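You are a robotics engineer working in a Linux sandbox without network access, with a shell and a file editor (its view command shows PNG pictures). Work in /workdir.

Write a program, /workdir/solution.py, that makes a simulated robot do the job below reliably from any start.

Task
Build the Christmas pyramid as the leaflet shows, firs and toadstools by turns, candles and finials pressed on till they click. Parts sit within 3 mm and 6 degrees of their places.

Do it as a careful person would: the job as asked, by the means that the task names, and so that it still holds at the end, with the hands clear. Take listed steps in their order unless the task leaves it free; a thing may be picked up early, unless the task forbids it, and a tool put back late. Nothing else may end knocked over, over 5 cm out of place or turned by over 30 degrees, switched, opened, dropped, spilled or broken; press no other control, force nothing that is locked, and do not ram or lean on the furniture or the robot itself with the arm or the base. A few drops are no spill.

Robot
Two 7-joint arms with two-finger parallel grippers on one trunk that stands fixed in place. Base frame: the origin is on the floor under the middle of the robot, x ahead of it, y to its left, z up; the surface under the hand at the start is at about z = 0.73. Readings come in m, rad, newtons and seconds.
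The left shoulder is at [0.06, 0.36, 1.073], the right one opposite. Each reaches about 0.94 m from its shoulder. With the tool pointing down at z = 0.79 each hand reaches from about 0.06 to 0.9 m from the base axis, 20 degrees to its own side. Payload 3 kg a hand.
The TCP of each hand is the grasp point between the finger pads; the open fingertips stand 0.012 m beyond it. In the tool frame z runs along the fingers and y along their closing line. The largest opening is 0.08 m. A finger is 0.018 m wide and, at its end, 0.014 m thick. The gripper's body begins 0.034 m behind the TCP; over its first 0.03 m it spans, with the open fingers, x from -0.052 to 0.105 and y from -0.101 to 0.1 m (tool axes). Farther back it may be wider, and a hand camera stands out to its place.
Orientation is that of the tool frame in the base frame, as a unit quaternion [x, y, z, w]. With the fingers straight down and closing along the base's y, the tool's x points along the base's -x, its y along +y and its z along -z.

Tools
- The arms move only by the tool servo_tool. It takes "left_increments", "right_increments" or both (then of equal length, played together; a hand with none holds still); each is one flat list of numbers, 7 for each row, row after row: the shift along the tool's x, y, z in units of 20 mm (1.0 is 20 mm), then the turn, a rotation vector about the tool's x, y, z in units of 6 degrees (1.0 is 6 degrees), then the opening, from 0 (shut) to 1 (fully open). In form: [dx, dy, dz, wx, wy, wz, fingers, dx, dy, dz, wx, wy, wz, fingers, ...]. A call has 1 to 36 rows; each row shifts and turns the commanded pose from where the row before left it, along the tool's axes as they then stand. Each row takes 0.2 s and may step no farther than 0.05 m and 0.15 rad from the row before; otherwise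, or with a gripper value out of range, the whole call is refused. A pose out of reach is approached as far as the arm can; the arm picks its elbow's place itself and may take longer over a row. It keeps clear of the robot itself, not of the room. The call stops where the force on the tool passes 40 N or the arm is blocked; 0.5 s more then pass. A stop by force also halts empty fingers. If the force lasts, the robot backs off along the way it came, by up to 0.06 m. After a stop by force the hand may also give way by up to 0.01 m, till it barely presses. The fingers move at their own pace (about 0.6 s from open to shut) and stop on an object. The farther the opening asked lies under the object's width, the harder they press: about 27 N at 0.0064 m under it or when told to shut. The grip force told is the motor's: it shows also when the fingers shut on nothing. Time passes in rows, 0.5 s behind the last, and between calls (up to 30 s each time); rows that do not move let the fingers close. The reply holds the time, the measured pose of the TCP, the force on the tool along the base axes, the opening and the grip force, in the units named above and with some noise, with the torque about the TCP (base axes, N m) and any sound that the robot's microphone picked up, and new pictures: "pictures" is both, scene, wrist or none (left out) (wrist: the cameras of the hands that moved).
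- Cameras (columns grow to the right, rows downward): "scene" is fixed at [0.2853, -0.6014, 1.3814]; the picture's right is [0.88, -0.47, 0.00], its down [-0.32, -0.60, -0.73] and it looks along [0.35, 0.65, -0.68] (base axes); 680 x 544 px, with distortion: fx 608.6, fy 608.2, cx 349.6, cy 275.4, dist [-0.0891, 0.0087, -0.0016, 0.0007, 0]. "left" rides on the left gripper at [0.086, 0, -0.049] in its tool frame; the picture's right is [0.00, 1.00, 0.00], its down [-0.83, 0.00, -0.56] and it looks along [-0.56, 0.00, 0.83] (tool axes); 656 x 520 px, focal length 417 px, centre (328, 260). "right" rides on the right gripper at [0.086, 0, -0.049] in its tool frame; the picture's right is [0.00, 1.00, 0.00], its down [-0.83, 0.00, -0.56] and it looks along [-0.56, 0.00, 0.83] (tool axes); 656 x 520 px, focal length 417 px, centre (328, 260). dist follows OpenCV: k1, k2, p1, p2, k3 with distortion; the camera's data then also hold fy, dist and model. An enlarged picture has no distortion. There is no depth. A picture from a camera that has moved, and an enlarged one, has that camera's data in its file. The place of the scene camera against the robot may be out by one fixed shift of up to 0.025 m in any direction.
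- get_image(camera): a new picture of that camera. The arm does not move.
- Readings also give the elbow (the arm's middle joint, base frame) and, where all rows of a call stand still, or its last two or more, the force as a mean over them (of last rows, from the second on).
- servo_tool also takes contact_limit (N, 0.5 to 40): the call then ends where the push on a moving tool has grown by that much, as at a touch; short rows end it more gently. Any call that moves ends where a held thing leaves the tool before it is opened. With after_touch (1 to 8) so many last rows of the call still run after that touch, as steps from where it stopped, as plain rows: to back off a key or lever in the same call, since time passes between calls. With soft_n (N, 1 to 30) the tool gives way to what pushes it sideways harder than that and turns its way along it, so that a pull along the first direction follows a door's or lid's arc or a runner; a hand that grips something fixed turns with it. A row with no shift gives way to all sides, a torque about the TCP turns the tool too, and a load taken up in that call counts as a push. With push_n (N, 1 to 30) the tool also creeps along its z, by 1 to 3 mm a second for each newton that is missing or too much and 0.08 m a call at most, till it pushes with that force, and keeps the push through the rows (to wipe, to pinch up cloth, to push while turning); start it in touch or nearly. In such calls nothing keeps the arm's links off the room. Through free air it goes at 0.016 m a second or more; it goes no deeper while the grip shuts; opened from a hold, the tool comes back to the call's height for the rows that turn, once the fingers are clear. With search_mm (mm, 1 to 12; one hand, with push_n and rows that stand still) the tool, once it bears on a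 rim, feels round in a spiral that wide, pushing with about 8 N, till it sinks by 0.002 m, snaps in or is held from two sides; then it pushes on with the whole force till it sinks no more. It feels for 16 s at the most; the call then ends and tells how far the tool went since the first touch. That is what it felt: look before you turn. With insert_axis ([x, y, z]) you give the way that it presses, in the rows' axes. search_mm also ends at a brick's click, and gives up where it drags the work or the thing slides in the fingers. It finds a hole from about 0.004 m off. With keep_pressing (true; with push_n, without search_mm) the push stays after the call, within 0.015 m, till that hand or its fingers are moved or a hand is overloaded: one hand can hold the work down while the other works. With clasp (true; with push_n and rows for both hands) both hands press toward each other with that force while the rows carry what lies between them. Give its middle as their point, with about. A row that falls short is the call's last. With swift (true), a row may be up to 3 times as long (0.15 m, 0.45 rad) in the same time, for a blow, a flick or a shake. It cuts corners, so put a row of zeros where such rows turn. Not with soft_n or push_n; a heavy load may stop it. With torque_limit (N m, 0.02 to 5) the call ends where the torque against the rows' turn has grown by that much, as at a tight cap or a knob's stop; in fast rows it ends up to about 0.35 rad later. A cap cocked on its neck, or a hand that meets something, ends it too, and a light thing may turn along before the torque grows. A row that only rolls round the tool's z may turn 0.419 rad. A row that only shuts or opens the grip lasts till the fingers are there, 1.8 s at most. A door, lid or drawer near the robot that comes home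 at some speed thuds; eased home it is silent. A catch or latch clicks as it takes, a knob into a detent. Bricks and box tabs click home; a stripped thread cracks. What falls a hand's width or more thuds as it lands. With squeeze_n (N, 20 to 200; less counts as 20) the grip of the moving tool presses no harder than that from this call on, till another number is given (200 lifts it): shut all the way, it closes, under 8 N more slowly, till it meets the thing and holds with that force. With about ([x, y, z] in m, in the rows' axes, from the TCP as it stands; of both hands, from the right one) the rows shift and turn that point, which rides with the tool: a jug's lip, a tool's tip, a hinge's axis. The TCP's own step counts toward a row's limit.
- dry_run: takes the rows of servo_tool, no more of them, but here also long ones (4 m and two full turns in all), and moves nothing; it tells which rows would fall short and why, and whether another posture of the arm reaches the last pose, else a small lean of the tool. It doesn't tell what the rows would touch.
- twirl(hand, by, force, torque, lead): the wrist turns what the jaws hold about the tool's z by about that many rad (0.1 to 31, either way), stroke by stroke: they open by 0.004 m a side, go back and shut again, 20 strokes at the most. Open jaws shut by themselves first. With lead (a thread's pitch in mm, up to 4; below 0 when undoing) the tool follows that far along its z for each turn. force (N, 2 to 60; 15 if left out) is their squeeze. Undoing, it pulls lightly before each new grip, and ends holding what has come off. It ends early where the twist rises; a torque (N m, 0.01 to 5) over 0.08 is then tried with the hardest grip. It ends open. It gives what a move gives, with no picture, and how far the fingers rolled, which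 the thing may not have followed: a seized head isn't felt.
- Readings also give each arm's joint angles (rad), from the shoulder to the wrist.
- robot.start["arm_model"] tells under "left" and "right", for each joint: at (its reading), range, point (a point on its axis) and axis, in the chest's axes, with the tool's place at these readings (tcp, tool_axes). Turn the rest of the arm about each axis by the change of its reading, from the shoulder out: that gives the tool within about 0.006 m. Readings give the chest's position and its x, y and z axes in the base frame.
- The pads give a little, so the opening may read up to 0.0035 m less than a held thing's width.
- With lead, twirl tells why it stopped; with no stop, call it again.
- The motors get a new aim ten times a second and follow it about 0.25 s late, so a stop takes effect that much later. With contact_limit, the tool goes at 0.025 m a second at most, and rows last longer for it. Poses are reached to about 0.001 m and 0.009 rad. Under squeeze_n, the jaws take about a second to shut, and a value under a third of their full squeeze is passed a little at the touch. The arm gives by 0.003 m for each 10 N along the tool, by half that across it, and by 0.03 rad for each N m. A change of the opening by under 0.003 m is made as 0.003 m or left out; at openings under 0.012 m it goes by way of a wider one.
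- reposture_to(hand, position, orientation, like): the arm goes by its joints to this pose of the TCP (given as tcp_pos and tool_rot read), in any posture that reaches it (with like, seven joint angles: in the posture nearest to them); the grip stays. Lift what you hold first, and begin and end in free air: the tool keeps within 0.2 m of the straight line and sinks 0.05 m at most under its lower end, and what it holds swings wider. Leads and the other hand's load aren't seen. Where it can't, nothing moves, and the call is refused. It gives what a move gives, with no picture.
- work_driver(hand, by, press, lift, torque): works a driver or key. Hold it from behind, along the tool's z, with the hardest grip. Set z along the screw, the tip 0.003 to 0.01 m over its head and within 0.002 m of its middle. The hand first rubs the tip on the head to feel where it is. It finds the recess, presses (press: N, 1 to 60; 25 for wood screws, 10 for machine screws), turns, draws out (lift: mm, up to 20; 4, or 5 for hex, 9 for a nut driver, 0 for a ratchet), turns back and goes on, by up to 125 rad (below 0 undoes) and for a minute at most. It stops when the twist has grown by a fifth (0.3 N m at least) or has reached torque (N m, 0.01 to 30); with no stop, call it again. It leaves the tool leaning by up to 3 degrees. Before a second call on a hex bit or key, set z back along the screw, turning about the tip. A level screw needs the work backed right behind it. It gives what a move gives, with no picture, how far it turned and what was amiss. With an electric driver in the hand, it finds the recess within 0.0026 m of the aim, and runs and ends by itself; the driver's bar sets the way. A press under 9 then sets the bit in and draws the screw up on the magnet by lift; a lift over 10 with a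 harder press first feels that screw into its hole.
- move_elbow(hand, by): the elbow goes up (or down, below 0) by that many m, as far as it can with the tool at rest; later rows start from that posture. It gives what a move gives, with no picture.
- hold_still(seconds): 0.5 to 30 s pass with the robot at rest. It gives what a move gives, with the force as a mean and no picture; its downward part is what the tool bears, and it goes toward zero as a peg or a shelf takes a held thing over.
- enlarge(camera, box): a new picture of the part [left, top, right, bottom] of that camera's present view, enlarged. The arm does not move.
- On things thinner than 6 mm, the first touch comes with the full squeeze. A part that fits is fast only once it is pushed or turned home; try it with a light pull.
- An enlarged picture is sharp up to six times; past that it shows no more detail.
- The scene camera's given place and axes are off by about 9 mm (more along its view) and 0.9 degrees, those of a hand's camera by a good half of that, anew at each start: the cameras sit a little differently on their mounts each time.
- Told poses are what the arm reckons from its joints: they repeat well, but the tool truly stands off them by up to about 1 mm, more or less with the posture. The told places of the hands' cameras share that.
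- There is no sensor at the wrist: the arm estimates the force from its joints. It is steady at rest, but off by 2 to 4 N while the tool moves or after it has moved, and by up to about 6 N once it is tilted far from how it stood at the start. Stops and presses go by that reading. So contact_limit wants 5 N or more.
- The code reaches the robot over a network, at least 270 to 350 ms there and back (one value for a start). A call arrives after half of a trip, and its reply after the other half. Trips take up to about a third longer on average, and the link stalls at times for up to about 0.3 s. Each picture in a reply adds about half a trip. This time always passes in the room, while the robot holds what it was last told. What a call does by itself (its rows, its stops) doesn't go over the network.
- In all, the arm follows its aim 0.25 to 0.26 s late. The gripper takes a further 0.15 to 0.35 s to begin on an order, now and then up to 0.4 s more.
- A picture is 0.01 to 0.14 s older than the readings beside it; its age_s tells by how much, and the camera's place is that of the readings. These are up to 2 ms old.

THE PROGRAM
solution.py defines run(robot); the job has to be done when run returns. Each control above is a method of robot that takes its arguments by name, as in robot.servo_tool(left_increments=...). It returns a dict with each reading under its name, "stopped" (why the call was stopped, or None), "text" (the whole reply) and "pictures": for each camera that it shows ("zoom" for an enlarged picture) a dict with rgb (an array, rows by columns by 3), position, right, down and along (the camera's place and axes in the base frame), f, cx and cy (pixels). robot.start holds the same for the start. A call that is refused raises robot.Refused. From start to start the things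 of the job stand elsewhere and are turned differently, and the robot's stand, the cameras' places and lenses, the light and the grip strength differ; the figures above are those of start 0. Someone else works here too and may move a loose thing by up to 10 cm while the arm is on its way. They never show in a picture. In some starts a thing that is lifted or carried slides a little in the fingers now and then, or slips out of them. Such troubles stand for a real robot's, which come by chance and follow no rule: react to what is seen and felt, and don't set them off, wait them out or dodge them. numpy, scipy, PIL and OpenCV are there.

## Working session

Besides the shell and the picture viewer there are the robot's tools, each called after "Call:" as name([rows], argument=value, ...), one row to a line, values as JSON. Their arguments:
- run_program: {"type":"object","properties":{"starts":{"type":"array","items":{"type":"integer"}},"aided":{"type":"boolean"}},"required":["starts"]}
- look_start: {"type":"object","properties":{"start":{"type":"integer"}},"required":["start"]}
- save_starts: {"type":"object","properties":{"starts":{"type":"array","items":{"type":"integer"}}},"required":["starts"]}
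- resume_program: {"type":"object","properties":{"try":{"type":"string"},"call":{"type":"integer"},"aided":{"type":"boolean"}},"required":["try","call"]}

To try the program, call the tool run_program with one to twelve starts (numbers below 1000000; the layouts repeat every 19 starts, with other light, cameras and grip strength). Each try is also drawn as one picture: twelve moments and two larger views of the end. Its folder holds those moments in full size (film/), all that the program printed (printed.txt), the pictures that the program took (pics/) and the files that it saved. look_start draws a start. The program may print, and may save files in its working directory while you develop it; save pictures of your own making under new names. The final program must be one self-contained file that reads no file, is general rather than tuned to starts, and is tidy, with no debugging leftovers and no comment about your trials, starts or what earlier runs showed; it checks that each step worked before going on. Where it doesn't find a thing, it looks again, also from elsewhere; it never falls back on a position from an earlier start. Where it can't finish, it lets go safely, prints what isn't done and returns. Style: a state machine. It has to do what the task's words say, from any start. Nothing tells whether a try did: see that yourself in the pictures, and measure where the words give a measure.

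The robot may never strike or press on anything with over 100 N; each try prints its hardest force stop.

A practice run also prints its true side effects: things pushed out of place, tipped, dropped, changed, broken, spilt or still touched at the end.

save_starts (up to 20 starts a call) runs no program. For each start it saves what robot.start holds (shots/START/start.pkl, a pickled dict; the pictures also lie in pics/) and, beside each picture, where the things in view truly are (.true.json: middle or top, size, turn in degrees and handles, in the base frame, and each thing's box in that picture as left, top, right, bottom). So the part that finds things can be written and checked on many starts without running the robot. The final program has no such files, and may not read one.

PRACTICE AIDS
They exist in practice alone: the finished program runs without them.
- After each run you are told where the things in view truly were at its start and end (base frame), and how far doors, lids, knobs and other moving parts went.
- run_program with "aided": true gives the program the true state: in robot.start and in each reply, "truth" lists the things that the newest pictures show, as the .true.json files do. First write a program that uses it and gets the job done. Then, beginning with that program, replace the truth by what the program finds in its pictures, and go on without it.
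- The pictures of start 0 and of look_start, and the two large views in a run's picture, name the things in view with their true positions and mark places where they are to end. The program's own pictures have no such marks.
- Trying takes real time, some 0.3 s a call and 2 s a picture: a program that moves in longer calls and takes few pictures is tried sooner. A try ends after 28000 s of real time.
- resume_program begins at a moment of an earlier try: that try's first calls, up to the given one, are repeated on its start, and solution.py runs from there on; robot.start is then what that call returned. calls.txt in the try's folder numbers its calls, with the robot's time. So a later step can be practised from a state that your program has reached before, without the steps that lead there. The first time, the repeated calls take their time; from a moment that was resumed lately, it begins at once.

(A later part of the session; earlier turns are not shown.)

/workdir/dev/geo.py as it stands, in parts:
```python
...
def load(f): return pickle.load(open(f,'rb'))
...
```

```bash
cd /workdir && cat src/d_find.py src/e_arm.py src/g_hand.py
```

```text
# ------------------------------------------------------------------ finding things

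class Thing(Body):
    """A part at a pose. slot names its place on the pyramid once it sits there."""

    def __init__(self, kind, at):
        super().__init__(kind.shape, at)
        self.kind, self.slot, self.score = kind, None, 0.0

    @property
    def heart(self):
        return apply(self.pose, self.kind.heart)

    @property
    def balls(self):
        return carried(self.pose, self.kind.balls)

    @property
    def upright(self):
        return self.pose[2, 2] > math.cos(12 * DEG)


class Ground:
    """The table as a grid: where it is, where the boards lie on it, and how high it is everywhere."""

    CELL, CORNER, CELLS, BOARD_HEIGHT = 2.5 * MM, np.array([0.3, -0.8]), (360, 700), 10 * MM

    def __init__(self, views, level):
        self.level = level
        self.points = np.dstack([*(np.mgrid[:self.CELLS[0], :self.CELLS[1]] * self.CELL + self.CORNER[:, None, None]),
                                 np.full(self.CELLS, level)])
        green = self.patches(views, TABLE, 0, 30e-4)
        self.table, self.boards = np.zeros((2, *self.CELLS), np.uint8)
        if not green:
            raise Trouble("the table is not in view")
        cv2.fillConvexPoly(self.table, cv2.convexHull(np.vstack(green)), 1)
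        for cells in self.patches(views, BOARD, self.BOARD_HEIGHT, 100e-4):
            if self.table[cells[:, 1], cells[:, 0]].mean() > 0.7:
                cv2.fillConvexPoly(self.boards, np.round(cv2.boxPoints(cv2.minAreaRect(cells))).astype(np.int32), 1)
        self.height = level + self.boards * self.BOARD_HEIGHT
        self.ceiling = cv2.dilate(self.height, np.ones((5, 5), np.uint8))
        self.inland = cv2.distanceTransform(self.table, cv2.DIST_L2, 5) * self.CELL

    def patches(self, views, colour, lift, area):
        """The cells of each large patch of that colour."""
        votes, seen = np.zeros((2, *self.CELLS))
        for view in views:
            shown = view.lookup(view.uncovered([]), self.points + UP * lift)
            votes += shown * view.lookup(view.colours, self.points + UP * lift, colour)
            seen += shown
        mask = cv2.morphologyEx(np.uint8(votes > 0.45 * np.maximum(seen, 1)), cv2.MORPH_OPEN, np.ones((4, 4), np.uint8))
        _, labels, stats, _ = cv2.connectedComponentsWithStats(mask)
        large = 1 + np.flatnonzero(stats[1:, cv2.CC_STAT_AREA] * self.CELL ** 2 > area)
        return [np.argwhere(labels == label)[:, ::-1].astype(np.int32) for label in large]

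    def read(self, grid, points):
        cells = np.clip(np.round((points[..., :2] - self.CORNER) / self.CELL), 0, np.array(self.CELLS) - 1).astype(int)
        return grid[cells[..., 0], cells[..., 1]]

    def gap(self, sets):
        """For each set of balls, its least gap to the table or a board."""
        return np.min(sets[..., 2] - sets[..., 3] - self.read(self.ceiling, sets), -1)


def resting(kind, tilt, lift=0.0):
    """The pose in which the kind rests on a level at height 0, tilted toward x, with its heart over the origin."""
    tilted = pose(rot=turn((0, tilt, 0)))
    heart = apply(tilted, kind.heart)
    return shifted(tilted, (-heart[0], -heart[1], lift - apply(tilted, kind.shape.corners)[:, 2].min()))


def spun(angles, poses=np.eye(4), at=np.zeros(3)):
    """The poses turned about the upright through the origin by each of the angles, then shifted."""
    out = np.tile(np.eye(4), np.shape(angles) + (1, 1))
    out[..., 0, 0] = out[..., 1, 1] = np.cos(angles)
    out[..., 1, 0], out[..., 0, 1] = np.sin(angles), -np.sin(angles)
    out[..., :3, 3] = at
    return out @ poses


class Search:
    """Looks for things of one kind in some views: colours suggest poses, and edges confirm them."""

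    def __init__(self, kind, views, known):
        self.kind, self.views, self.known = kind, views, list(known)
        self.rng = np.random.default_rng(0)
        self.pitch = max(3 * MM, kind.size / 16)
        self.masks = [view.uncovered(known) for view in views]

    def votes(self, poses, count):
        """How far the views agree with the kind's colours at each pose, and how much of it they show."""
        skin = self.kind.skin[:count]
        points = skin[:, :3] @ np.swapaxes(poses[:, :3, :3], 1, 2) + poses[:, None, :3, 3]
        normals = skin[:, 3:6] @ np.swapaxes(poses[:, :3, :3], 1, 2)
        agreed, shown = np.zeros((2, len(poses)))
        for view, mask in zip(self.views, self.masks):
            near = np.flatnonzero(view.inside(view.project(poses[:, :3, 3]), -200))
            facing = np.sum(normals[near] * (view.eye - points[near]), 2) > 0
            weights = view.lookup(mask, points[near]) * facing / np.maximum(facing.sum(1, keepdims=True), 1)
            odds = np.maximum(view.lookup(view.colours, points[near], skin[:, 6].astype(int)),
                              view.lookup(view.colours, points[near], self.kind.mark) / 2)
            agreed[near] += np.sum(weights * odds, 1)
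            shown[near] += weights.sum(1)
        return agreed, shown

    def evidence(self, poses, count):
        agreed, shown = self.votes(poses, count)
        return (agreed - 0.5 * shown) / np.sqrt(shown + 0.5)

    def guesses(self, spots):
        """Poses at the spots of the ground, for each way that the kind can rest, the likeliest first."""
        kind, found = self.kind, []
        marks = [cv2.dilate(view.colours[..., kind.mark] * mask, np.ones((5, 5), np.uint8))
                 for view, mask in zip(self.views, self.masks)]
        for tilt, lift in kind.rests:
            rest = resting(kind, tilt, lift)
            hearts = spots + apply(rest, kind.heart)
            votes = sum(view.lookup(mark, hearts) - 0.45 * view.lookup(mask, hearts)
                        for view, mark, mask in zip(self.views, marks, self.masks))
            best = np.argsort(-votes)[:1200 if tilt else 2500]
            span = 2 * math.pi if tilt else kind.period
            angles = np.arange(0, span, min(0.3, 2.5 * self.pitch / kind.size)) if span else np.zeros(1)
            at = spots[best[votes[best] > 0.2]]
            found.append(spun(np.tile(angles, len(at)), rest, np.repeat(at, len(angles), 0)))
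        poses = np.vstack(found)
        for count, keep in ((12, 4000), (70, 1500)):
            poses = poses[np.argsort(-self.evidence(poses, count))[:keep]]
        return poses

    def sharpen(self, start):
        """Shifts and turns a pose to where the colours agree best."""
        for spread in (1, 0.6, 0.35):
            heart = apply(start, self.kind.heart)
            steps = self.rng.normal(size=(120, 4)) * spread * self.pitch * (1, 1, 0.1, 2.5 / self.kind.size)
            best = steps[np.argsort(-self.evidence(spun(steps[:, 3], shifted(start, -heart), heart + steps[:, :3]),
                                                   160))[:12]].mean(0)
            start = spun(best[3], shifted(start, -heart), heart + best[:3])
        return start

    def confirm(self, start):
        """The thing fitted to the edges from that pose on, with a score from 0 to 1."""
        kind, thing = self.kind, Thing(self.kind, start)
        shown = [np.mean(view.lookup(mask, apply(start, kind.skin[:40, :3]))) / norm(view.eye - thing.heart)
                 for view, mask in zip(self.views, self.masks)]
        views = [self.views[k] for k in np.argsort(shown)[:-5:-1] if shown[k] > 0.3 * max(shown)]

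        def fit(reach):
            leaning = {FOOT: 0.3, LEAFLET: 1, BEAM: 10}.get(kind, 4)
            play = Play(pose(thing.heart), (4, 4, 3 if len(views) > 1 else 1), (leaning, leaning, 10))
            return Fit([(thing, view) for view in views], [([thing], play)], self.known, reach).quality(thing)

        if not views:
            return thing
        if kind in (FOOT, TURNTABLE):
            fit(2 * self.pitch)
            turned = [thing.pose @ spin(angle) for angle in np.arange(0, kind.period, 6 * DEG)]
            thing.pose = max(turned, key=lambda at: edge_scores(Body(kind.shape, at), views[:2], at[None], blur=2)[0])
        tried, first = [], thing.pose
        for roll in (0, 0.55, -0.55, math.pi / 2) if kind is BEAM else (0,):
            thing.pose = first @ pose(kind.heart, turn((roll, 0, 0))) @ pose(-kind.heart)
            fit(1.5 * self.pitch)
            tried.append((fit(1.5 * MM), thing.pose))
            if tried[-1][0] > 0.85:
                break
        quality, thing.pose = max(tried, key=lambda item: item[0])
        agreed, shown = self.votes(thing.pose[None], 200)
        thing.score = quality * min(1.0, agreed[0] / (shown[0] + 0.05) / 0.7)
        return thing

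    def best(self, spots, tries=8):
        """The best confirmed thing that stands clear of the known ones, or None."""
        poses, found = self.guesses(spots), []
        hearts = poses[:, :3, :3] @ self.kind.heart + poses[:, :3, 3]
        ways = poses[:, :3, 0 if self.kind in (BEAM, LEAFLET) else 2]
        fresh = self.evidence(poses, 70) > 0
        while fresh.any() and len(found) < tries:
            k = np.argmax(fresh)
            alike = ways @ ways[k] if self.kind is not BEAM else np.abs(ways @ ways[k])
            fresh &= (norm(hearts - hearts[k]) > 3.5 * self.pitch) | (alike < 0.85)
            thing = self.confirm(self.sharpen(poses[k]))
            if any(ball_gap(thing.balls[None], other.balls)[0] < -14 * MM for other in self.known):
                thing.score = 0.0
            found.append(thing)
            if thing.score > 0.85 and self.kind is not FINIAL:
                break
        best = max(found, key=lambda item: item.score, default=None)
        return best if best and best.score > 0.55 else None


# ------------------------------------------------------------------ the arms' geometry

class Chain:
    """The joints of one arm."""

    EASY = np.array([0.0, 0.3, 0.0, 1.9, 0.0, 1.2, -0.8])

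    def __init__(self, start, hand):
        model = start["arm_model"][hand]
        chest = pose(start["chest position"], Rotation.from_matrix(np.array(start["chest axes"]).T).as_matrix())
        self.zero = np.array(model["at"])
        self.low, self.high = (np.array(model["range"]) + (0.14, -0.14)).T
        self.low[3] = 0.72
        self.points = apply(chest, model["point"])
        self.axes = unit(model["axis"]) @ chest[:3, :3].T
        self.cross = np.array([np.cross(np.eye(3), axis) for axis in self.axes])
        self.tool = chest @ pose(model["tcp"], Rotation.from_matrix(np.array(model["tool_axes"]).T).as_matrix())
        self.samples = np.random.default_rng(0).uniform((-1.2, -0.6, -0.7, 0.9, -1.9, -0.4, -3.5),
                                                        (1.2, 1.3, 0.7, 2.7, 1.9, 2.4, 1.9), (12000, 7))
        tools = self.forward(self.samples)[0]
        self.samples = self.samples[(np.abs(tools[:, 2, 3] - 0.92) < 0.25) & (tools[:, 0, 3] > 0.25)]
        self.features = self.describe(self.forward(self.samples)[0])

    @staticmethod
    def describe(tools):
        return np.hstack([tools[:, :3, 3] * 4, tools[:, :3, 0], tools[:, :3, 2]]).astype(np.float32)

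    def forward(self, joints):
        """For rows of joint angles: the tool's poses, and a point and the direction of each joint's axis."""
        joints = np.atleast_2d(joints)
        moved = np.tile(np.eye(4), (len(joints), 1, 1))
        points, axes = np.empty((2, len(joints), 7, 3))
        for i, cross in enumerate(self.cross):
            rot = moved[:, :3, :3]
            points[:, i], axes[:, i] = rot @ self.points[i] + moved[:, :3, 3], rot @ self.axes[i]
            angle = (joints[:, i] - self.zero[i])[:, None, None]
            moved[:, :3, :3] = rot @ (np.eye(3) + np.sin(angle) * cross + (1 - np.cos(angle)) * (cross @ cross))
            moved[:, :3, 3] = points[:, i] - moved[:, :3, :3] @ self.points[i]
        return moved @ self.tool, points, axes

    def solve(self, targets, seeds=None):
        """Joint angles for the tool's poses, and which were reached. From seeds, the joints move least."""
        targets = np.reshape(targets, (-1, 4, 4))
        if seeds is None:
            nearness = self.describe(targets) @ self.features.T - np.sum(self.features ** 2, 1) / 2
            joints, easing = self.samples[np.argmax(nearness, 1)], np.r_[np.full(14, 0.3), np.zeros(8)]
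        else:
            joints, easing = np.array(np.broadcast_to(seeds, (len(targets), 7))), np.zeros(12)
        for ease in easing:
            tools, points, axes = self.forward(joints)
            error = np.hstack([targets[:, :3, 3] - tools[:, :3, 3],
                               np.cross(tools[:, :3, :3], targets[:, :3, :3], axis=1).sum(2) * 0.15])
            across = np.concatenate([np.cross(axes, tools[:, None, :3, 3] - points), axes * 0.3], 2)
            free = np.where((joints <= self.low) | (joints >= self.high), 0.05, 1.0)[:, :, None]
            jacobian = np.swapaxes(across, 1, 2)
            drift = -ease * self.strain(joints)[1][:, :, None]
            step = drift + across * free @ np.linalg.solve(jacobian @ (across * free) + np.eye(6) * 1e-4,
                                                           error[:, :, None] - jacobian @ drift)
            step = step[:, :, 0] / np.maximum(1, np.abs(step).max(1) / 0.4)
            joints = np.clip(joints + step, self.low, self.high)
        return joints, norm(error) < 0.3 * MM

    def strain(self, joints):
        """How awkward postures are, and the slope of that."""
        weights = np.array([0.1, 0, 0.5, 0, 0.1, 0, 0])
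        under, over = np.maximum(self.low + 0.35 - joints, 0), np.maximum(joints - self.high + 0.35, 0)
        cost = np.sum(weights * (joints - self.EASY) ** 2 / 2 + 4 * (under ** 2 + over ** 2) / 2, -1)
        return cost, weights * (joints - self.EASY) + 4 * (over - under)

    def links(self, joints):
        """Balls round the elbow, the forearm and the wrist."""
        tools, points, _ = self.forward(joints)
        head = tools[:, :3, 3] - tools[:, :3, 2] * 0.205
        line = [points[:, 3] + (points[:, 5] - points[:, 3]) * share for share in np.linspace(0, 1, 7)]
        middles = np.stack(line + [(points[:, 5] + head) / 2, head], 1)
        return np.concatenate([middles, np.broadcast_to([[0.08]] * 7 + [[0.07]] * 2, (len(tools), 9, 1))], 2)


def hand_boxes(opening):
    """The +y half of a hand as rounded boxes in the tool's frame, with room to spare: middles, halves, radii."""
    o = opening / 2 / MM
    rows = np.array([(-7, 7, o + 2, o + 12, -5, 10, 3), (-8, 8, o + 5, o + 18, -14, -5, 3.5),
                     (-9, 9, o + 10, o + 24, -34, -14, 4), (-27, 27, -1, 97, -100, -39, 8),
                     (-40, 40, -1, 92, -160, -105, 10), (-51, 0, -1, 17, -80, -44, 4),
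                     (40, 75, -1, 1, -82, -66, 12), (83, 91, -1, 5, -62, -54, 18)]) * MM
    low, high = rows[:, 0:6:2], rows[:, 1:6:2]
    return (low + high) / 2, (high - low) / 2, rows[:, 6]


def hand_gap(tools, opening, balls, first_box=0):
    """For each of the tool's poses, the least gap between the hand and the balls."""
    gap = np.full(len(tools), 0.1)
    if len(tools) and len(balls):
        low, high = tools[:, :3, 3].min(0) - 0.2, tools[:, :3, 3].max(0) + 0.2
        balls = balls[np.all((balls[:, :3] > low) & (balls[:, :3] < high), 1)].astype(np.float32)
        local = (balls[:, :3] - tools[:, None, :3, 3].astype(np.float32)) @ tools[:, :3, :3].astype(np.float32)
        x, y, z = local[..., 0], np.abs(local[..., 1]), local[..., 2]
        for middle, half, radius in list(zip(*(part.astype(np.float32) for part in hand_boxes(opening))))[first_box:]:
            squares = sum(np.maximum(np.abs(v - m) - h, 0) ** 2 for v, m, h in zip((x, y, z), middle, half))
            gap = np.minimum(gap, np.min(np.sqrt(squares) - balls[:, 3], 1, initial=1) - radius)
    return gap


def hand_corners(opening):
    """Balls at the corners of the hand's boxes, in the tool's frame."""
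    middles, halves, radii = hand_boxes(opening)
    signs = np.array(list(itertools.product((-1, 1), repeat=3)))
    half = np.column_stack([(middles[:, None] + halves[:, None] * signs).reshape(-1, 3), np.repeat(radii, 8)])
    return np.vstack([half, half * (1, -1, 1, 1)])


def carried(poses, balls):
    """The balls as they stand at each of the poses."""
    middles = balls[:, :3] @ np.swapaxes(poses[..., :3, :3], -1, -2) + poses[..., None, :3, 3]
    return np.concatenate([middles, np.broadcast_to(balls[:, 3:], middles.shape[:-1] + (1,))], -1)


def ball_gap(sets, balls):
    """For each set of balls, its least gap to the other balls."""
    gap = np.full(len(sets), 0.1)
    if sets.size and len(balls):
        reach = sets[..., 3].max() + balls[:, 3].max() + 0.03
        low, high = sets[..., :3].min((0, 1)) - reach, sets[..., :3].max((0, 1)) + reach
        balls = balls[np.all((balls[:, :3] > low) & (balls[:, :3] < high), 1)]
        squares = np.sum(sets[..., :3] ** 2, -1)[..., None] + np.sum(balls[:, :3] ** 2, 1) - 2 * sets[..., :3] @ balls[:, :3].T
        gap = np.min(np.sqrt(np.maximum(squares, 0)) - balls[:, 3] - sets[..., 3:], (1, 2), initial=0.1)
    return gap


def tool_frame(bearing, tilt, camera_up=False):
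    """The fingers lean by tilt from straight down toward the bearing; the camera is behind them, or else ahead."""
    way = heading(bearing)
    z = math.sin(tilt) * way - math.cos(tilt) * UP
    x = (math.cos(tilt) * way + math.sin(tilt) * UP) * (1 if camera_up else -1)
    return np.column_stack([x, np.cross(z, x), z])


# ------------------------------------------------------------------ driving a hand

class Trouble(Exception):
    """A step did not work out; the message says what was seen or felt."""


class Hand:
    """One arm with its gripper and camera. load is the thing that it holds, and grasp its pose in the tool."""

    def __init__(self, robot, name):
        self.robot, self.name = robot, name
        self.side = 1 if name == "left" else -1
        self.chain = Chain(robot.start, name)
        self.mount, self.offset = np.eye(4), np.zeros(3)
        self.load, self.grasp, self.heard = None, None, ""
        self.read(robot.start)
        self.jaws = self.opening

    def read(self, reply):
        key = self.name + "_"
        self.told = pose(reply[key + "tcp_pos"], Rotation.from_quat(reply[key + "tool_rot"]).as_matrix())
        self.joints = np.array(reply[key + "joint angles"])
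        self.opening, self.force = reply[key + "opening"], np.array(reply[key + "force"])
        self.reply, self.stopped = reply, reply.get("stopped")
        self.view = None
        if self.name in (reply.get("pictures") or {}):
            self.view = View(reply["pictures"][self.name], self.name, self.opening, self.mount)
            self.offset = self.view.tool[:3, 3] - self.told[:3, 3]

    @property
    def tool(self):
        return self.view.tool if self.view else shifted(self.told, self.offset)

    def rows(self, start, end, pace):
        distance, angle = apart(start, end)
        count = max(1, math.ceil(max(distance / pace, angle / min(0.12, pace * 8)) - 0.01))
        poses = [blend(start, end, k / count) for k in range(count + 1)]
        steps = [inverse(a) @ b for a, b in zip(poses, poses[1:])]
        return [[*(step[:3, 3] / 0.02), *(rotvec(step[:3, :3]) / (6 * DEG))] for step in steps]

    def play(self, rows, picture=False, **options):
        for first in range(0, len(rows), 36):
            flat = [float(v) for row in rows[first:first + 36] for v in (*row, min(1.0, self.jaws / 0.08))]
            if picture and first + 36 >= len(rows):
                options["pictures"] = "wrist"
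            self.read(self.robot.servo_tool(**{self.name + "_increments": flat}, **options))
            if self.stopped:
                break

    def glide(self, *legs, picture=False, **options):
        """Moves the tool along straight legs, each a pose and the length of a row."""
        starts = [self.tool] + [end for end, _ in legs]
        self.play([row for start, leg in zip(starts, legs) for row in self.rows(start, *leg)], picture, **options)

    def set_jaws(self, opening, picture=False):
        self.jaws = opening
        self.play([[0] * 6], picture)

    def swing(self, joints):
        """Moves straight from posture to posture."""
        tool = self.chain.forward(joints)[0][0]
        self.read(self.robot.reposture_to(hand=self.name, position=tool[:3, 3].tolist(), like=joints.tolist(),
                                          orientation=Rotation.from_matrix(tool[:3, :3]).as_quat().tolist()))

    def look(self):
        """A picture from where the hand stands."""
        if self.view is None:
            self.read({**self.reply, "pictures": self.robot.get_image(camera=self.name)["pictures"]})
        return self.view

    def balls(self):
        """Balls round the arm and the hand, for the other arm to keep clear of."""
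        hand = np.array([(0, y, -0.07, 0.07) for y in (-0.07, 0, 0.07)] + [(0, 0, 0, 0.07), (0.08, 0, -0.06, 0.04)])
        return np.vstack([self.chain.links(self.joints)[0], carried(self.tool, hand)])
```

```bash
cd /workdir && cat dev/e5.py && cat dev/geo.py && cat dev/t19.py && ls dev runs
```

```text
import pickle
def save(view,name,truth):
    p=view.raw; pickle.dump(dict(pic=p,hand=view.hand,opening=view.opening,truth=truth),open(name+'.pkl','wb'))
def viewpoints(point,distance,bearing,tilt):
    out=[]
    for db in(0,15,-15,30,-30):
        for dt in(0,10,20,30,45):
            for dd in(0,0.04,0.08):
                rot=tool_frame(bearing+db*DEG,tilt+dt*DEG)
                eye=point-rot@LENS[:3,2]*(distance+dd)
                out.append((abs(db)/15+dt/10+dd/0.04,pose(eye-rot@LENS[:3,3],rot)))
    return np.array([p for _,p in sorted(out,key=lambda x:x[0])])
def run(robot):
    H={h:Hand(robot,h) for h in HANDS}
    F=np.array([t for t in robot.start['truth'] if 'foot' in t['name']][0]['centre'])
    def park(h):
        q,ok=h.chain.solve(pose((0.40,0.47*h.side,1.1),tool_frame(0,0))); h.swing(q[0])
    park(H['right'])
    for h in H.values():
        s=h.side
        for k,(dx,dy,b,tl,d) in enumerate([(0,0,-45,0,.34),(0,0.04,20,-15,.34),(-.03,.24,35,-5,.38),(-.04,.38,5,-20,.40),(-.03,.28,-30,-10,.38)]):
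            T=viewpoints(F+(dx,dy*s,0),d,b*s*DEG,tl*DEG); q,ok=h.chain.solve(T); ok&=T[:,2,3]>0.97
            i=np.argmax(ok); t0=h.reply['t']; dq=np.abs(q[i]-h.joints).max(); h.swing(q[i]); t1=h.reply['t']
            r=robot.get_image(camera=h.name)
            pickle.dump(dict(pic=r['pictures'][h.name],hand=h.name,opening=h.opening,truth=r['truth']),open(f'{h.name}{k}.pkl','wb'))
            if TEST:
                v=View(r['pictures'][h.name],h.name,0); h.set_jaws(.08,True)
                print(h.name,k,i,'dq %.2f t %.1f'%(dq,t1-t0),'qerr %.3f'%np.abs(q[i]-h.joints).max(),'err',np.round((v.tool[:3,3]-T[i][:3,3])*1e3,1),'later',np.round((h.tool[:3,3]-v.tool[:3,3])*1e3,1))
        if TEST and s==1:
            for d in [(0,0,0),(0,0,0),(.5,0,0),(.5,0,0),(-1,0,0),(0,1,0),(0,-2,0),(0,0,-3),(3,0,0),(0,0,10),(0,0,-20),(0,0,0),(0,0,0),(-10,10,0),(0,0,0)]:
                a=h.tool; t0=h.reply['t']; h.glide((shifted(a,np.array(d)*MM),0.004),picture=True); print(d,np.round((h.tool[:3,3]-a[:3,3])*1e3,2),np.round(rotvec(h.tool[:3,:3]@a[:3,:3].T)/DEG,2),'%.1f'%(h.reply['t']-t0))
            print(h.reply['text'])
        park(h)
    print('t',h.reply['t'])
import pickle,sys
for _f in ('a_geom','b_parts','c_fit'): exec(open(f'/workdir/src/{_f}.py').read())
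np.set_printoptions(precision=3,suppress=True,linewidth=150)
def load(f): return pickle.load(open(f,'rb'))
def V(f,mount=np.eye(4)):
    p=load(f); v=View(p,p['cam'],p['state'][p['cam']+'_opening'],mount); v.name=f; v.truth=p['truth']; v.state=p['state']; return v
def draw(view,bodies,others=(),sc=1,col=(0,255,255)):
    im=cv2.resize(view.rgb[:,:,::-1],None,fx=sc,fy=sc,interpolation=cv2.INTER_CUBIC).copy()
    for b in bodies:
        l,n,_=visible_edges(b,view,list(bodies)+list(others),most=500)
        for u in (view.project(apply(b.pose,l))+.5)*sc-.5:
            x,y=int(round(u[0])),int(round(u[1]))
            im[y,x]=col
    return im
def tri(*obs):
    A=np.zeros((3,3)); b=np.zeros(3)
    for v,u in obs:
        d=unit(v.rays(np.array(u,float))); Pm=np.eye(3)-np.outer(d,d); A+=Pm; b+=Pm@v.eye
    return np.linalg.solve(A,b)
ML=pose(np.array([1.648,0.403,-7.667])*MM,turn(np.array([1.85,-3.254,1.961])*MM))
D='/workdir/runs/005_start12/'
def SV(run,name,mount=np.eye(4)):
    p=load(f'/workdir/runs/{run}/{name}.pkl'); v=View(p['pic'],p['hand'],p['opening'],mount); v.truth=p['truth']; v.name=name; return v
KN={'pyramid foot':FOOT,'pyramid turntable':TURNTABLE,'little fir':FIR,'toadstool':TOADSTOOL,'cross beam':BEAM,'turned pillar':PILLAR,'vane wheel':VANE,'red finial':FINIAL,'pyramid candle':CANDLE}
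RUNS=('008_start2','009_start25','009_start32','009_start53','009_start66')
def calibrated(run):
    out=[]
    for h in HANDS:
        vs=[SV(run,f'{h}{k}') for k in range(5)]
        t=[t for t in vs[0].truth if 'foot' in t['name']][0]
        b=Body(FOOT.shape,pose((*t['centre'][:2],.73))@spin(t['yaw']*DEG))
        M,q=calibrate(vs[:2],b)
        for v in vs: v.pose=v.told@M; v.q=q
        out+=vs
    return out
exec(open('/workdir/dev/geo.py').read())
for _f in('e_arm','d_find'): exec(open(f'/workdir/src/{_f}.py').read())
import time
ims=[]
for run in RUNS[int(sys.argv[1]):int(sys.argv[2])]:
    vs=calibrated(run); t0=time.time(); G=Ground(vs,.73); print(run,'ground %.1f'%(time.time()-t0))
    T={(t['name'],*t['centre']):t for v in vs for t in v.truth if t['name'] in KN}.values()
    known=[]
    for kind in(FOOT,LEAFLET,TURNTABLE,VANE,BEAM,PILLAR,TOADSTOOL,CANDLE,FIR,FINIAL):
        for n in range(kind.count):
            t0=time.time(); S=Search(kind,vs,known); k=max(1,round(S.pitch/G.CELL)); sp=G.points[::k,::k].copy(); sp[...,2]=G.height[::k,::k]; sp=sp[G.table[::k,::k]>0]
            th=S.best(sp); dt=time.time()-t0
            if th is None: print('  ',kind.name,'NONE'); break
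            known.append(th); c=apply(th.pose,kind.middle)
            tt=[t for t in T if KN[t['name']] is kind]
            if tt: t=min(tt,key=lambda t:norm(c-t['centre'])); print('  %-10s %.2f %.1fs'%(kind.name,th.score,dt),np.round((c-t['centre'])*1e3,1),'tilt %.0f/%d'%(math.acos(th.pose[2,2])/DEG,t['tilt']),'yaw %.0f/%.0f'%(yaw_of(th.pose)/DEG,t['yaw']) if kind.period else '')
            else: print('  ',kind.name,'%.2f %.1fs'%(th.score,dt),th.pose[:3,3],rotvec(th.pose[:3,:3])/DEG)
    ims+=[draw(vs[2],known),draw(vs[7],known),cv2.resize(np.dstack([G.boards*200,G.table*100,G.table*0]),(656,520))]
grid=lambda ims,n:cv2.imwrite('/workdir/view/a.png',np.vstack([np.hstack(ims[i:i+n]) for i in range(0,len(ims),n)]))
grid(ims,3)
dev:
ba0.py
base.py
colours.npy
e1.py
e2.py
e3.py
e4.py
e5.py
geo.py
kin0.py
listing.py
mont.py
mont2.py
pfit.py
rect.py
rposes.pkl
t1.py
t10.py
t11.py
t12.py
t13.py
t14.py
t15.py
t16.py
t17.py
t18.py
t19.py
t2.py
t3.py
t4.py
t5.py
t6.py
t7.py
t8.py
t9.py
tile.py

runs:
002_start1
003_start13
004_start0
005_start12
006_start1
007_start0
007_start21
008_start2
009_start25
009_start32
009_start53
009_start66
```

View /workdir/start0/pics/000_scene.png

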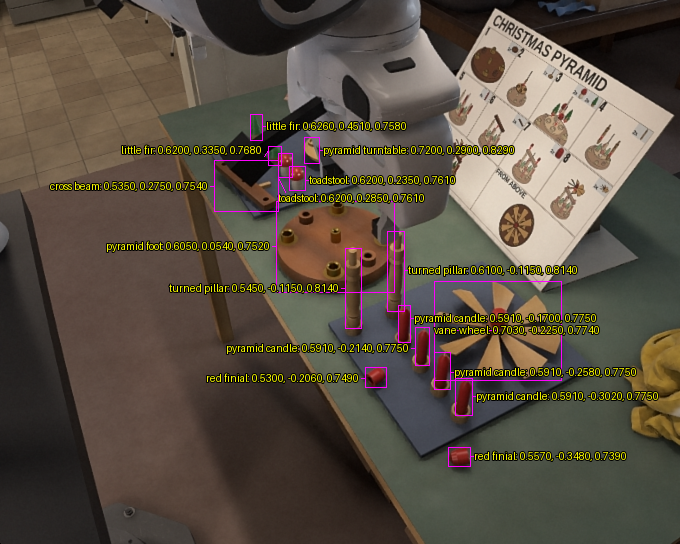

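```bash
cd /workdir && cat dev/listing.py; python3 - <<'E'
import json,glob
t=json.load(open('shots/0/pics/000_scene.true.json'))
print(type(t)); print(json.dumps(t)[:1500])
E
```

```text
import json,pickle
for s in range(19):
    th={}
    for c in ('scene','left','right'):
        for t in json.load(open(f'shots/{s}/pics/000_{c}.true.json'))['things']:
            th[(t['name'],tuple(t['centre']))]=t
    d=pickle.load(open(f'shots/{s}/start.pkl','rb'))
    print('START',s,d['left_tcp_pos'],d['right_tcp_pos'],d['left_tool_rot'],d['chest position'],d['pictures']['scene']['position'],d['pictures']['left']['f'],d['pictures']['left']['rgb'].shape, d['pictures']['left'].get('dist'))
    for k in sorted(th):
        t=th[k]; print('   ',t['name'],t['centre'],t['size'],t['yaw'],t['tilt'],t['foot_top_z'], {a:b for a,b in t.items() if a not in('name','centre','size','yaw','tilt','foot_top_z','box')} or '')
<class 'dict'>
{"time_s": 0.0, "things": [{"name": "pyramid foot", "centre": [0.605, 0.054, 0.752], "size": [0.192, 0.192, 0.044], "yaw": 105.0, "tilt": 0, "foot_top_z": [0.73, 0.774], "box": [276, 201, 394, 292]}, {"name": "pyramid turntable", "centre": [0.72, 0.29, 0.829], "size": [0.108, 0.108, 0.178], "yaw": -90.0, "tilt": 0, "foot_top_z": [0.74, 0.918], "box": [304, 137, 319, 163]}, {"name": "little fir", "centre": [0.626, 0.451, 0.758], "size": [0.024, 0.024, 0.056], "yaw": 28.0, "tilt": 0, "foot_top_z": [0.73, 0.786], "box": [250, 114, 262, 140]}, {"name": "toadstool", "centre": [0.62, 0.285, 0.761], "size": [0.027, 0.027, 0.043], "yaw": -90.0, "tilt": 0, "foot_top_z": [0.74, 0.783], "box": [278, 153, 292, 177]}, {"name": "little fir", "centre": [0.62, 0.335, 0.768], "size": [0.024, 0.024, 0.056], "yaw": -90.0, "tilt": 0, "foot_top_z": [0.74, 0.796], "box": [268, 146,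 281, 165]}, {"name": "toadstool", "centre": [0.62, 0.235, 0.761], "size": [0.027, 0.027, 0.043], "yaw": -90.0, "tilt": 0, "foot_top_z": [0.74, 0.783], "box": [289, 166, 305, 190]}, {"name": "cross beam", "centre": [0.535, 0.275, 0.754], "size": [0.172, 0.026, 0.012], "yaw": -80.0, "tilt": 0, "foot_top_z": [0.748, 0.76], "box": [214, 160, 278, 211]}, {"name": "turned pillar", "centre": [0.61, -0.115, 0.814], "size": [0.019, 0.019, 0.147], "yaw": -90.0, "tilt": 0, "foot_top_z": [0.741, 0.888], "box": [387, 231, 404, 311]}, {"name": "turned pillar", "centre": [0.545, -0.115, 0.814], "size": [0.019, 0.019, 0.147], "yaw": -9
```

```bash
cd /workdir && ls runs/007_start0 runs/006_start1 runs/007_start21; tail -30 runs/007_start0/printed.txt | cut -c1-400; ls view
```

```text
runs/006_start1:
calls.txt
film
film.png
pics
printed.txt
solution.py

runs/007_start0:
calls.txt
film
film.png
left0.pkl
left0.png
left1.pkl
left1.png
left2.pkl
left2.png
left3.pkl
left3.png
leftfa.pkl
leftfa.png
leftfb.pkl
leftfb.png
leftfc.pkl
leftfc.png
leftz0.pkl
leftz0.png
leftz1.pkl
leftz1.png
leftz2.pkl
leftz2.png
leftz3.pkl
leftz3.png
pics
printed.txt
right0.pkl
right0.png
right1.pkl
right1.png
right2.pkl
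right2.png
right3.pkl
right3.png
rightfa.pkl
rightfa.png
rightfb.pkl
rightfb.png
rightfc.pkl
rightfc.png
rightz0.pkl
rightz0.png
rightz1.pkl
rightz1.png
rightz2.pkl
rightz2.png
rightz3.pkl
rightz3.png
solution.py

runs/007_start21:
calls.txt
film
film.png
left0.pkl
left0.png
left1.pkl
left1.png
left2.pkl
left2.png
left3.pkl
left3.png
leftfa.pkl
leftfa.png
leftfb.pkl
leftfb.png
leftfc.pkl
leftfc.png
leftz0.pkl
leftz0.png
leftz1.pkl
leftz1.png
leftz2.pkl
leftz2.png
leftz3.pkl
leftz3.png
pics
printed.txt
right0.pkl
right0.png
right1.pkl
right1.png
right2.pkl
right2.png
right3.pkl
right3.png
rightfa.pkl
rightfa.png
rightfb.pkl
rightfb.png
rightfc.pkl
rightfc.png
rightz0.pkl
rightz0.png
rightz1.pkl
rightz1.png
rightz2.pkl
rightz2.png
rightz3.pkl
rightz3.png
solution.py
rp [0.517 0.268 1.111] dt 1.2 dq [ 0.015  0.    -0.014  0.002 -0.005 -0.004  0.002] err [0.1 0.8 0.6] fk err [ 0.1 -0.7 -0.9] None t: 1.2
rp [0.518 0.268 1.087] dt 1.2 dq [ 0.013  0.004 -0.013 -0.003 -0.005  0.001  0.006] err [ 0.2  0.1 -0.3] fk err [ 0.6  0.3 -0.1] None t: 2.4
rp [0.515 0.246 1.085] dt 1.9 dq [ 0.002  0.    -0.003  0.002  0.002 -0.004 -0.003] err [ 0.2 -0.1  0. ] fk err [ 0.2  0.4 -0.3] None t: 4.3
rp [0.516 0.268 1.111] dt 5.0 dq [-0.002  0.     0.001  0.     0.002  0.001 -0.001] err [-0.1 -0.3  0.1] fk err [-0.1  0.5 -0.2] None t: 9.3
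rp [0.543 0.113 1.228] dt 3.1 dq [ 0.038  0.    -0.032  0.    -0.008 -0.016  0.005] err [-0.1  0.2  0.3] fk err [ 0.7  0.2 -0.3] None t: 12.4
rp [0.646 0.247 1.383] dt 2.5 dq [-0.081 -0.005  0.071  0.007 -0.02   0.012  0.045] err [-0.1  0.5 -0.2] fk err [-0.  -0.2 -0.4] None t: 14.9
rp [0.633 0.237 1.374] dt 6.1 dq [-0.877 -0.067  0.542 -0.165 -1.089 -0.131  1.203] err [-0.2 -0.2 -0.3] fk err [ 0.  -0.4 -0.6] None t: 21.0
rp [0.517 0.268 1.111] dt 3.1 dq [-0.018  0.     0.017  0.     0.002 -0.004 -0.003] err [ 0.3 -0.5  0.3] fk err [ 0.5  0.7 -0.1] None t: 24.1
rp [ 0.516 -0.269  1.11 ] dt 1.3 dq [-0.011  0.002  0.008 -0.001  0.002  0.001  0.001] err [ 0.  -0.8 -0.2] fk err [ 0.4 -0.3 -0.5] None t: 25.4
go left [0.4883 0.054  1.0005] err mm [-0.5  0.8  1. ] deg 0.32 q [0.251, 0.019, 0.368, 2.239, -0.005, 0.883, 0.62] F [-0.7, 0.7, 0.5] t 31.0
go left [0.5847 0.1689 1.0005] err mm [-0.2 -1.  -0.3] deg 0.32 q [0.082, 0.115, 0.274, 2.121, -0.04, 0.913, -1.012] F [1.5, 0.2, 0.1] t 36.1
go left [0.4559 0.1791 0.9456] err mm [-0.4  0.3 -0. ] deg 0.43 q [0.202, -0.209, 0.295, 2.786, 0.562, 0.243, -0.721] F [1.0, -1.6, -0.1] t 39.6
go left [0.5343 0.0415 1.017 ] err mm [-0.4 -0.2 -0.8] deg 0.57 q [0.058, 0.227, 0.534, 1.936, 0.0, 1.143, 0.761] F [-1.4, 0.4, -0.3] t 44.6
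grip 0.0241 0.0
grip 0.0799 0.1
go right [0.4883 0.054  1.0005] err mm [-1.4 -0.5  1.1] deg 0.26 q [0.332, 0.23, 0.459, 1.983, -0.119, 0.953, 0.85] F [2.6, 1.2, -2.5] t 56.8
go right [ 0.5847 -0.0609  1.0005] err mm [-0.4  0.6  0.7] deg 0.24 q [0.044, 0.269, 0.506, 1.941, -0.155, 0.972, -0.777] F [0.7, 0.4, 1.0] t 61.2
go right [ 0.4559 -0.0711  0.9456] err mm [ 0.6  1.2 -1. ] deg 0.41 q [0.079, -0.059, 0.578, 2.635, 0.192, 0.213, -0.22] F [1.5, -1.1, -0.8] t 65.4
go right [0.5343 0.0665 1.017 ] err mm [-0.2 -1.5  0.7] deg 0.48 q [0.227, 0.431, 0.546, 1.674, -0.08, 1.201, 0.958] F [0.9, -0.4, -1.3] t 70.3
grip 0.0238 0.0
grip 0.0795 0.1
real 64.17662215232849 sim 75.5 1798601971.3392103
a.png
b.png
m0.png
m12.png
m15.png
m18.png
m3.png
m6.png
m9.png
```

```bash
cd /workdir && python3 - <<'E'
import json,pickle
ab={'pyramid foot':'F','pyramid turntable':'T','little fir':'fir','toadstool':'td','cross beam':'B','turned pillar':'P','vane wheel':'V','red finial':'fn','pyramid candle':'c'}
for s in range(19):
    th={}
    for c in ('scene','left','right'):
        for t in json.load(open(f'shots/{s}/pics/000_{c}.true.json'))['things']:
            th[(t['name'],tuple(t['centre']))]=t
    out=[]
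    for k in sorted(th):
        t=th[k]
        if t['name'] in ab:
            c=t['centre']; out.append('%s(%d,%d,%d%s)'%(ab[t['name']],c[0]*1e3,c[1]*1e3,t['foot_top_z'][0]*1e3-730,' t%d'%t['tilt'] if t['tilt'] else ''))
    print(s,' '.join(out))
E
```

```text
0 B(535,275,18) fir(620,335,10) fir(626,451,0) c(591,-302,10) c(591,-258,10) c(591,-214,10) c(591,-170,10) F(605,54,0) T(720,290,10) fn(530,-206,10 t90) fn(557,-348,-4 t104) td(620,235,10) td(620,285,10) P(545,-115,11) P(610,-115,11) V(703,-225,20)
1 B(633,250,6 t7) fir(720,335,10) fir(723,491,-10 t100) c(691,-302,10) c(691,-258,10) c(691,-214,10) c(691,-170,10) F(807,58,0) T(866,306,10) fn(624,-230,10 t90) fn(655,-347,-4 t104) td(720,285,10) td(864,197,10) P(645,-115,11) P(710,-115,11) V(803,-225,20)
2 B(605,260,18) fir(670,285,10) fir(705,442,-12 t99) c(664,-227,10) c(665,-315,10) c(665,-271,10) c(666,-359,10) F(778,12,0) T(793,246,10) fn(610,-371,10 t90) fn(615,-250,10) td(629,124,-6 t82) td(670,235,10) P(617,-173,11) P(682,-172,11) V(777,-281,20)
3 B(580,259,10) fir(659,386,10) fir(730,529,-9 t99) c(640,-248,10) c(641,-204,10) c(641,-160,10) c(642,-116,10) F(751,93,0) T(760,345,10) fn(583,-320,-4 t104) fn(601,-168,10 t90) td(661,336,10) td(780,259,10) P(597,-61,11) P(662,-62,11) V(753,-173,20)
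4 B(695,401,18) fir(749,448,10) fir(830,560,0) c(741,-202,10) c(741,-158,10) c(741,-114,10) c(741,-70,10) F(800,151,0) T(867,369,10) fn(694,-198,10 t90) fn(703,-111,10 t90) td(739,395,10) td(760,327,10) P(695,-15,11) P(760,-15,11) V(853,-125,20)
5 B(692,362,18) fir(720,526,0) fir(834,478,10) c(691,-252,10) c(691,-208,10) c(691,-164,10) c(691,-120,10) F(755,106,0) T(858,345,10) fn(572,-72,-5 t86) fn(648,-301,-4 t89) td(750,365,10) td(759,288,10) P(645,-65,11) P(710,-65,11) V(803,-175,20)
6 B(672,462,18) fir(706,609,0) fir(737,486,10) c(691,-152,10) c(691,-108,10) c(691,-64,10) c(691,-20,10) F(759,187,0) T(824,396,10) fn(628,-7,10 t90) fn(641,-190,-2 t90) td(736,386,10) td(737,436,10) P(645,35,11) P(710,35,11) V(803,-75,20)
7 B(572,197,0 t7) fir(670,335,10) fir(708,435,0) c(649,-172,10) c(651,-216,10) c(653,-260,10) c(655,-304,10) F(753,56,0) T(808,313,10) fn(534,-236,-4 t89) fn(610,-355,-4 t89) td(690,230,10) td(832,173,-3 t88) P(600,-119,11) P(665,-116,11) V(763,-221,20)
8 B(655,410,18) fir(655,551,0) fir(720,435,10) c(691,-202,10) c(691,-158,10) c(691,-114,10) c(691,-70,10) F(797,141,0) T(843,341,10) fn(627,-102,10 t90) fn(642,-180,10) td(684,270,-6 t82) td(720,385,10) P(645,-15,11) P(710,-15,11) V(803,-125,20)
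9 B(605,360,18) fir(648,501,0) fir(670,385,10) c(643,-113,10) c(646,-157,10) c(649,-200,10) c(651,-244,10) F(717,103,0) T(767,374,10) fn(580,-335,-4 t104) fn(599,-160,10 t90) td(619,197,-9 t82) td(670,335,10) P(594,-60,11) P(659,-57,11) V(759,-161,20)
10 B(653,363,18) fir(671,486,10) fir(720,435,10) c(690,-193,10) c(690,-149,10) c(690,-105,10) c(691,-61,10) F(767,141,0) T(868,396,10) fn(622,-201,10 t90) fn(630,-57,10 t90) td(710,377,10) td(832,273,-9 t82) P(645,-6,11) P(710,-7,11) V(802,-117,20)
11 B(648,414,18) fir(696,487,10) fir(762,527,10) c(725,-197,10) c(725,-153,10) c(725,-109,10) c(725,-65,10) F(787,154,0) T(843,362,10) fn(626,-241,-2 t90) fn(679,-100,10 t90) td(640,276,-9 t82) td(713,389,10) P(679,-10,11) P(744,-10,11) V(837,-121,20)
12 B(608,375,18) fir(670,385,10) fir(746,499,0) c(632,-245,10) c(634,-201,10) c(635,-157,10) c(636,-113,10) F(723,121,0) T(820,405,10) fn(578,-322,-4 t104) fn(597,-106,10 t90) td(720,293,10) td(789,254,10) P(591,-56,11) P(656,-58,11) V(746,-171,20)
13 B(545,200,0 t35) fir(646,358,10) fir(658,482,-9 t99) c(654,-302,10) c(657,-258,10) c(660,-214,10) c(664,-170,10) F(737,55,0) T(796,239,10) fn(608,-321,10 t90) fn(634,-166,10 t90) td(653,286,10) td(703,252,10) P(622,-112,11) P(687,-117,11) V(771,-234,20)
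14 B(605,410,18) fir(674,495,10) fir(743,593,-12 t99) c(643,-206,10) c(644,-162,10) c(645,-118,10) c(647,-74,10) F(740,155,0) T(792,342,10) fn(584,-102,10 t90) fn(594,-285,-4 t104) td(652,299,10) td(670,385,10) P(602,-17,11) P(667,-19,11) V(757,-132,20)
15 B(803,388,10) fir(653,397,10) fir(661,339,10) c(648,-163,10) c(649,-207,10) c(651,-251,10) c(652,-295,10) F(753,70,0) T(793,280,10) fn(538,-199,-2 t90) fn(581,-299,10 t90) td(597,178,-9 t82) td(627,255,10) P(601,-109,11) P(666,-107,11) V(762,-215,20)
16 B(667,268,18) fir(685,398,10) fir(784,459,0) c(691,-307,10) c(693,-263,10) c(695,-219,10) c(697,-175,10) F(811,41,0) T(843,312,10) fn(600,-169,-1 t90) fn(633,-297,10 t90) td(716,274,10) td(763,196,10) P(654,-118,11) P(719,-121,11) V(807,-235,20)
17 B(590,263,18) fir(638,299,10) fir(738,424,-12 t99) c(678,-221,10) c(681,-265,10) c(683,-309,10) c(686,-353,10) F(752,-4,0) T(775,251,10) fn(596,-427,-2 t90) fn(630,-291,10 t90) td(655,237,10) td(732,126,-8 t85) P(629,-169,11) P(694,-165,11) V(793,-269,20)
18 B(543,302,7 t7) fir(620,385,10) fir(694,520,-9 t99) c(591,-252,10) c(591,-208,10) c(591,-164,10) c(591,-120,10) F(713,109,0) T(755,355,10) fn(530,-120,10 t90) fn(563,-306,-4 t104) td(620,285,10) td(620,335,10) P(545,-65,11) P(610,-65,11) V(703,-175,20)
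```

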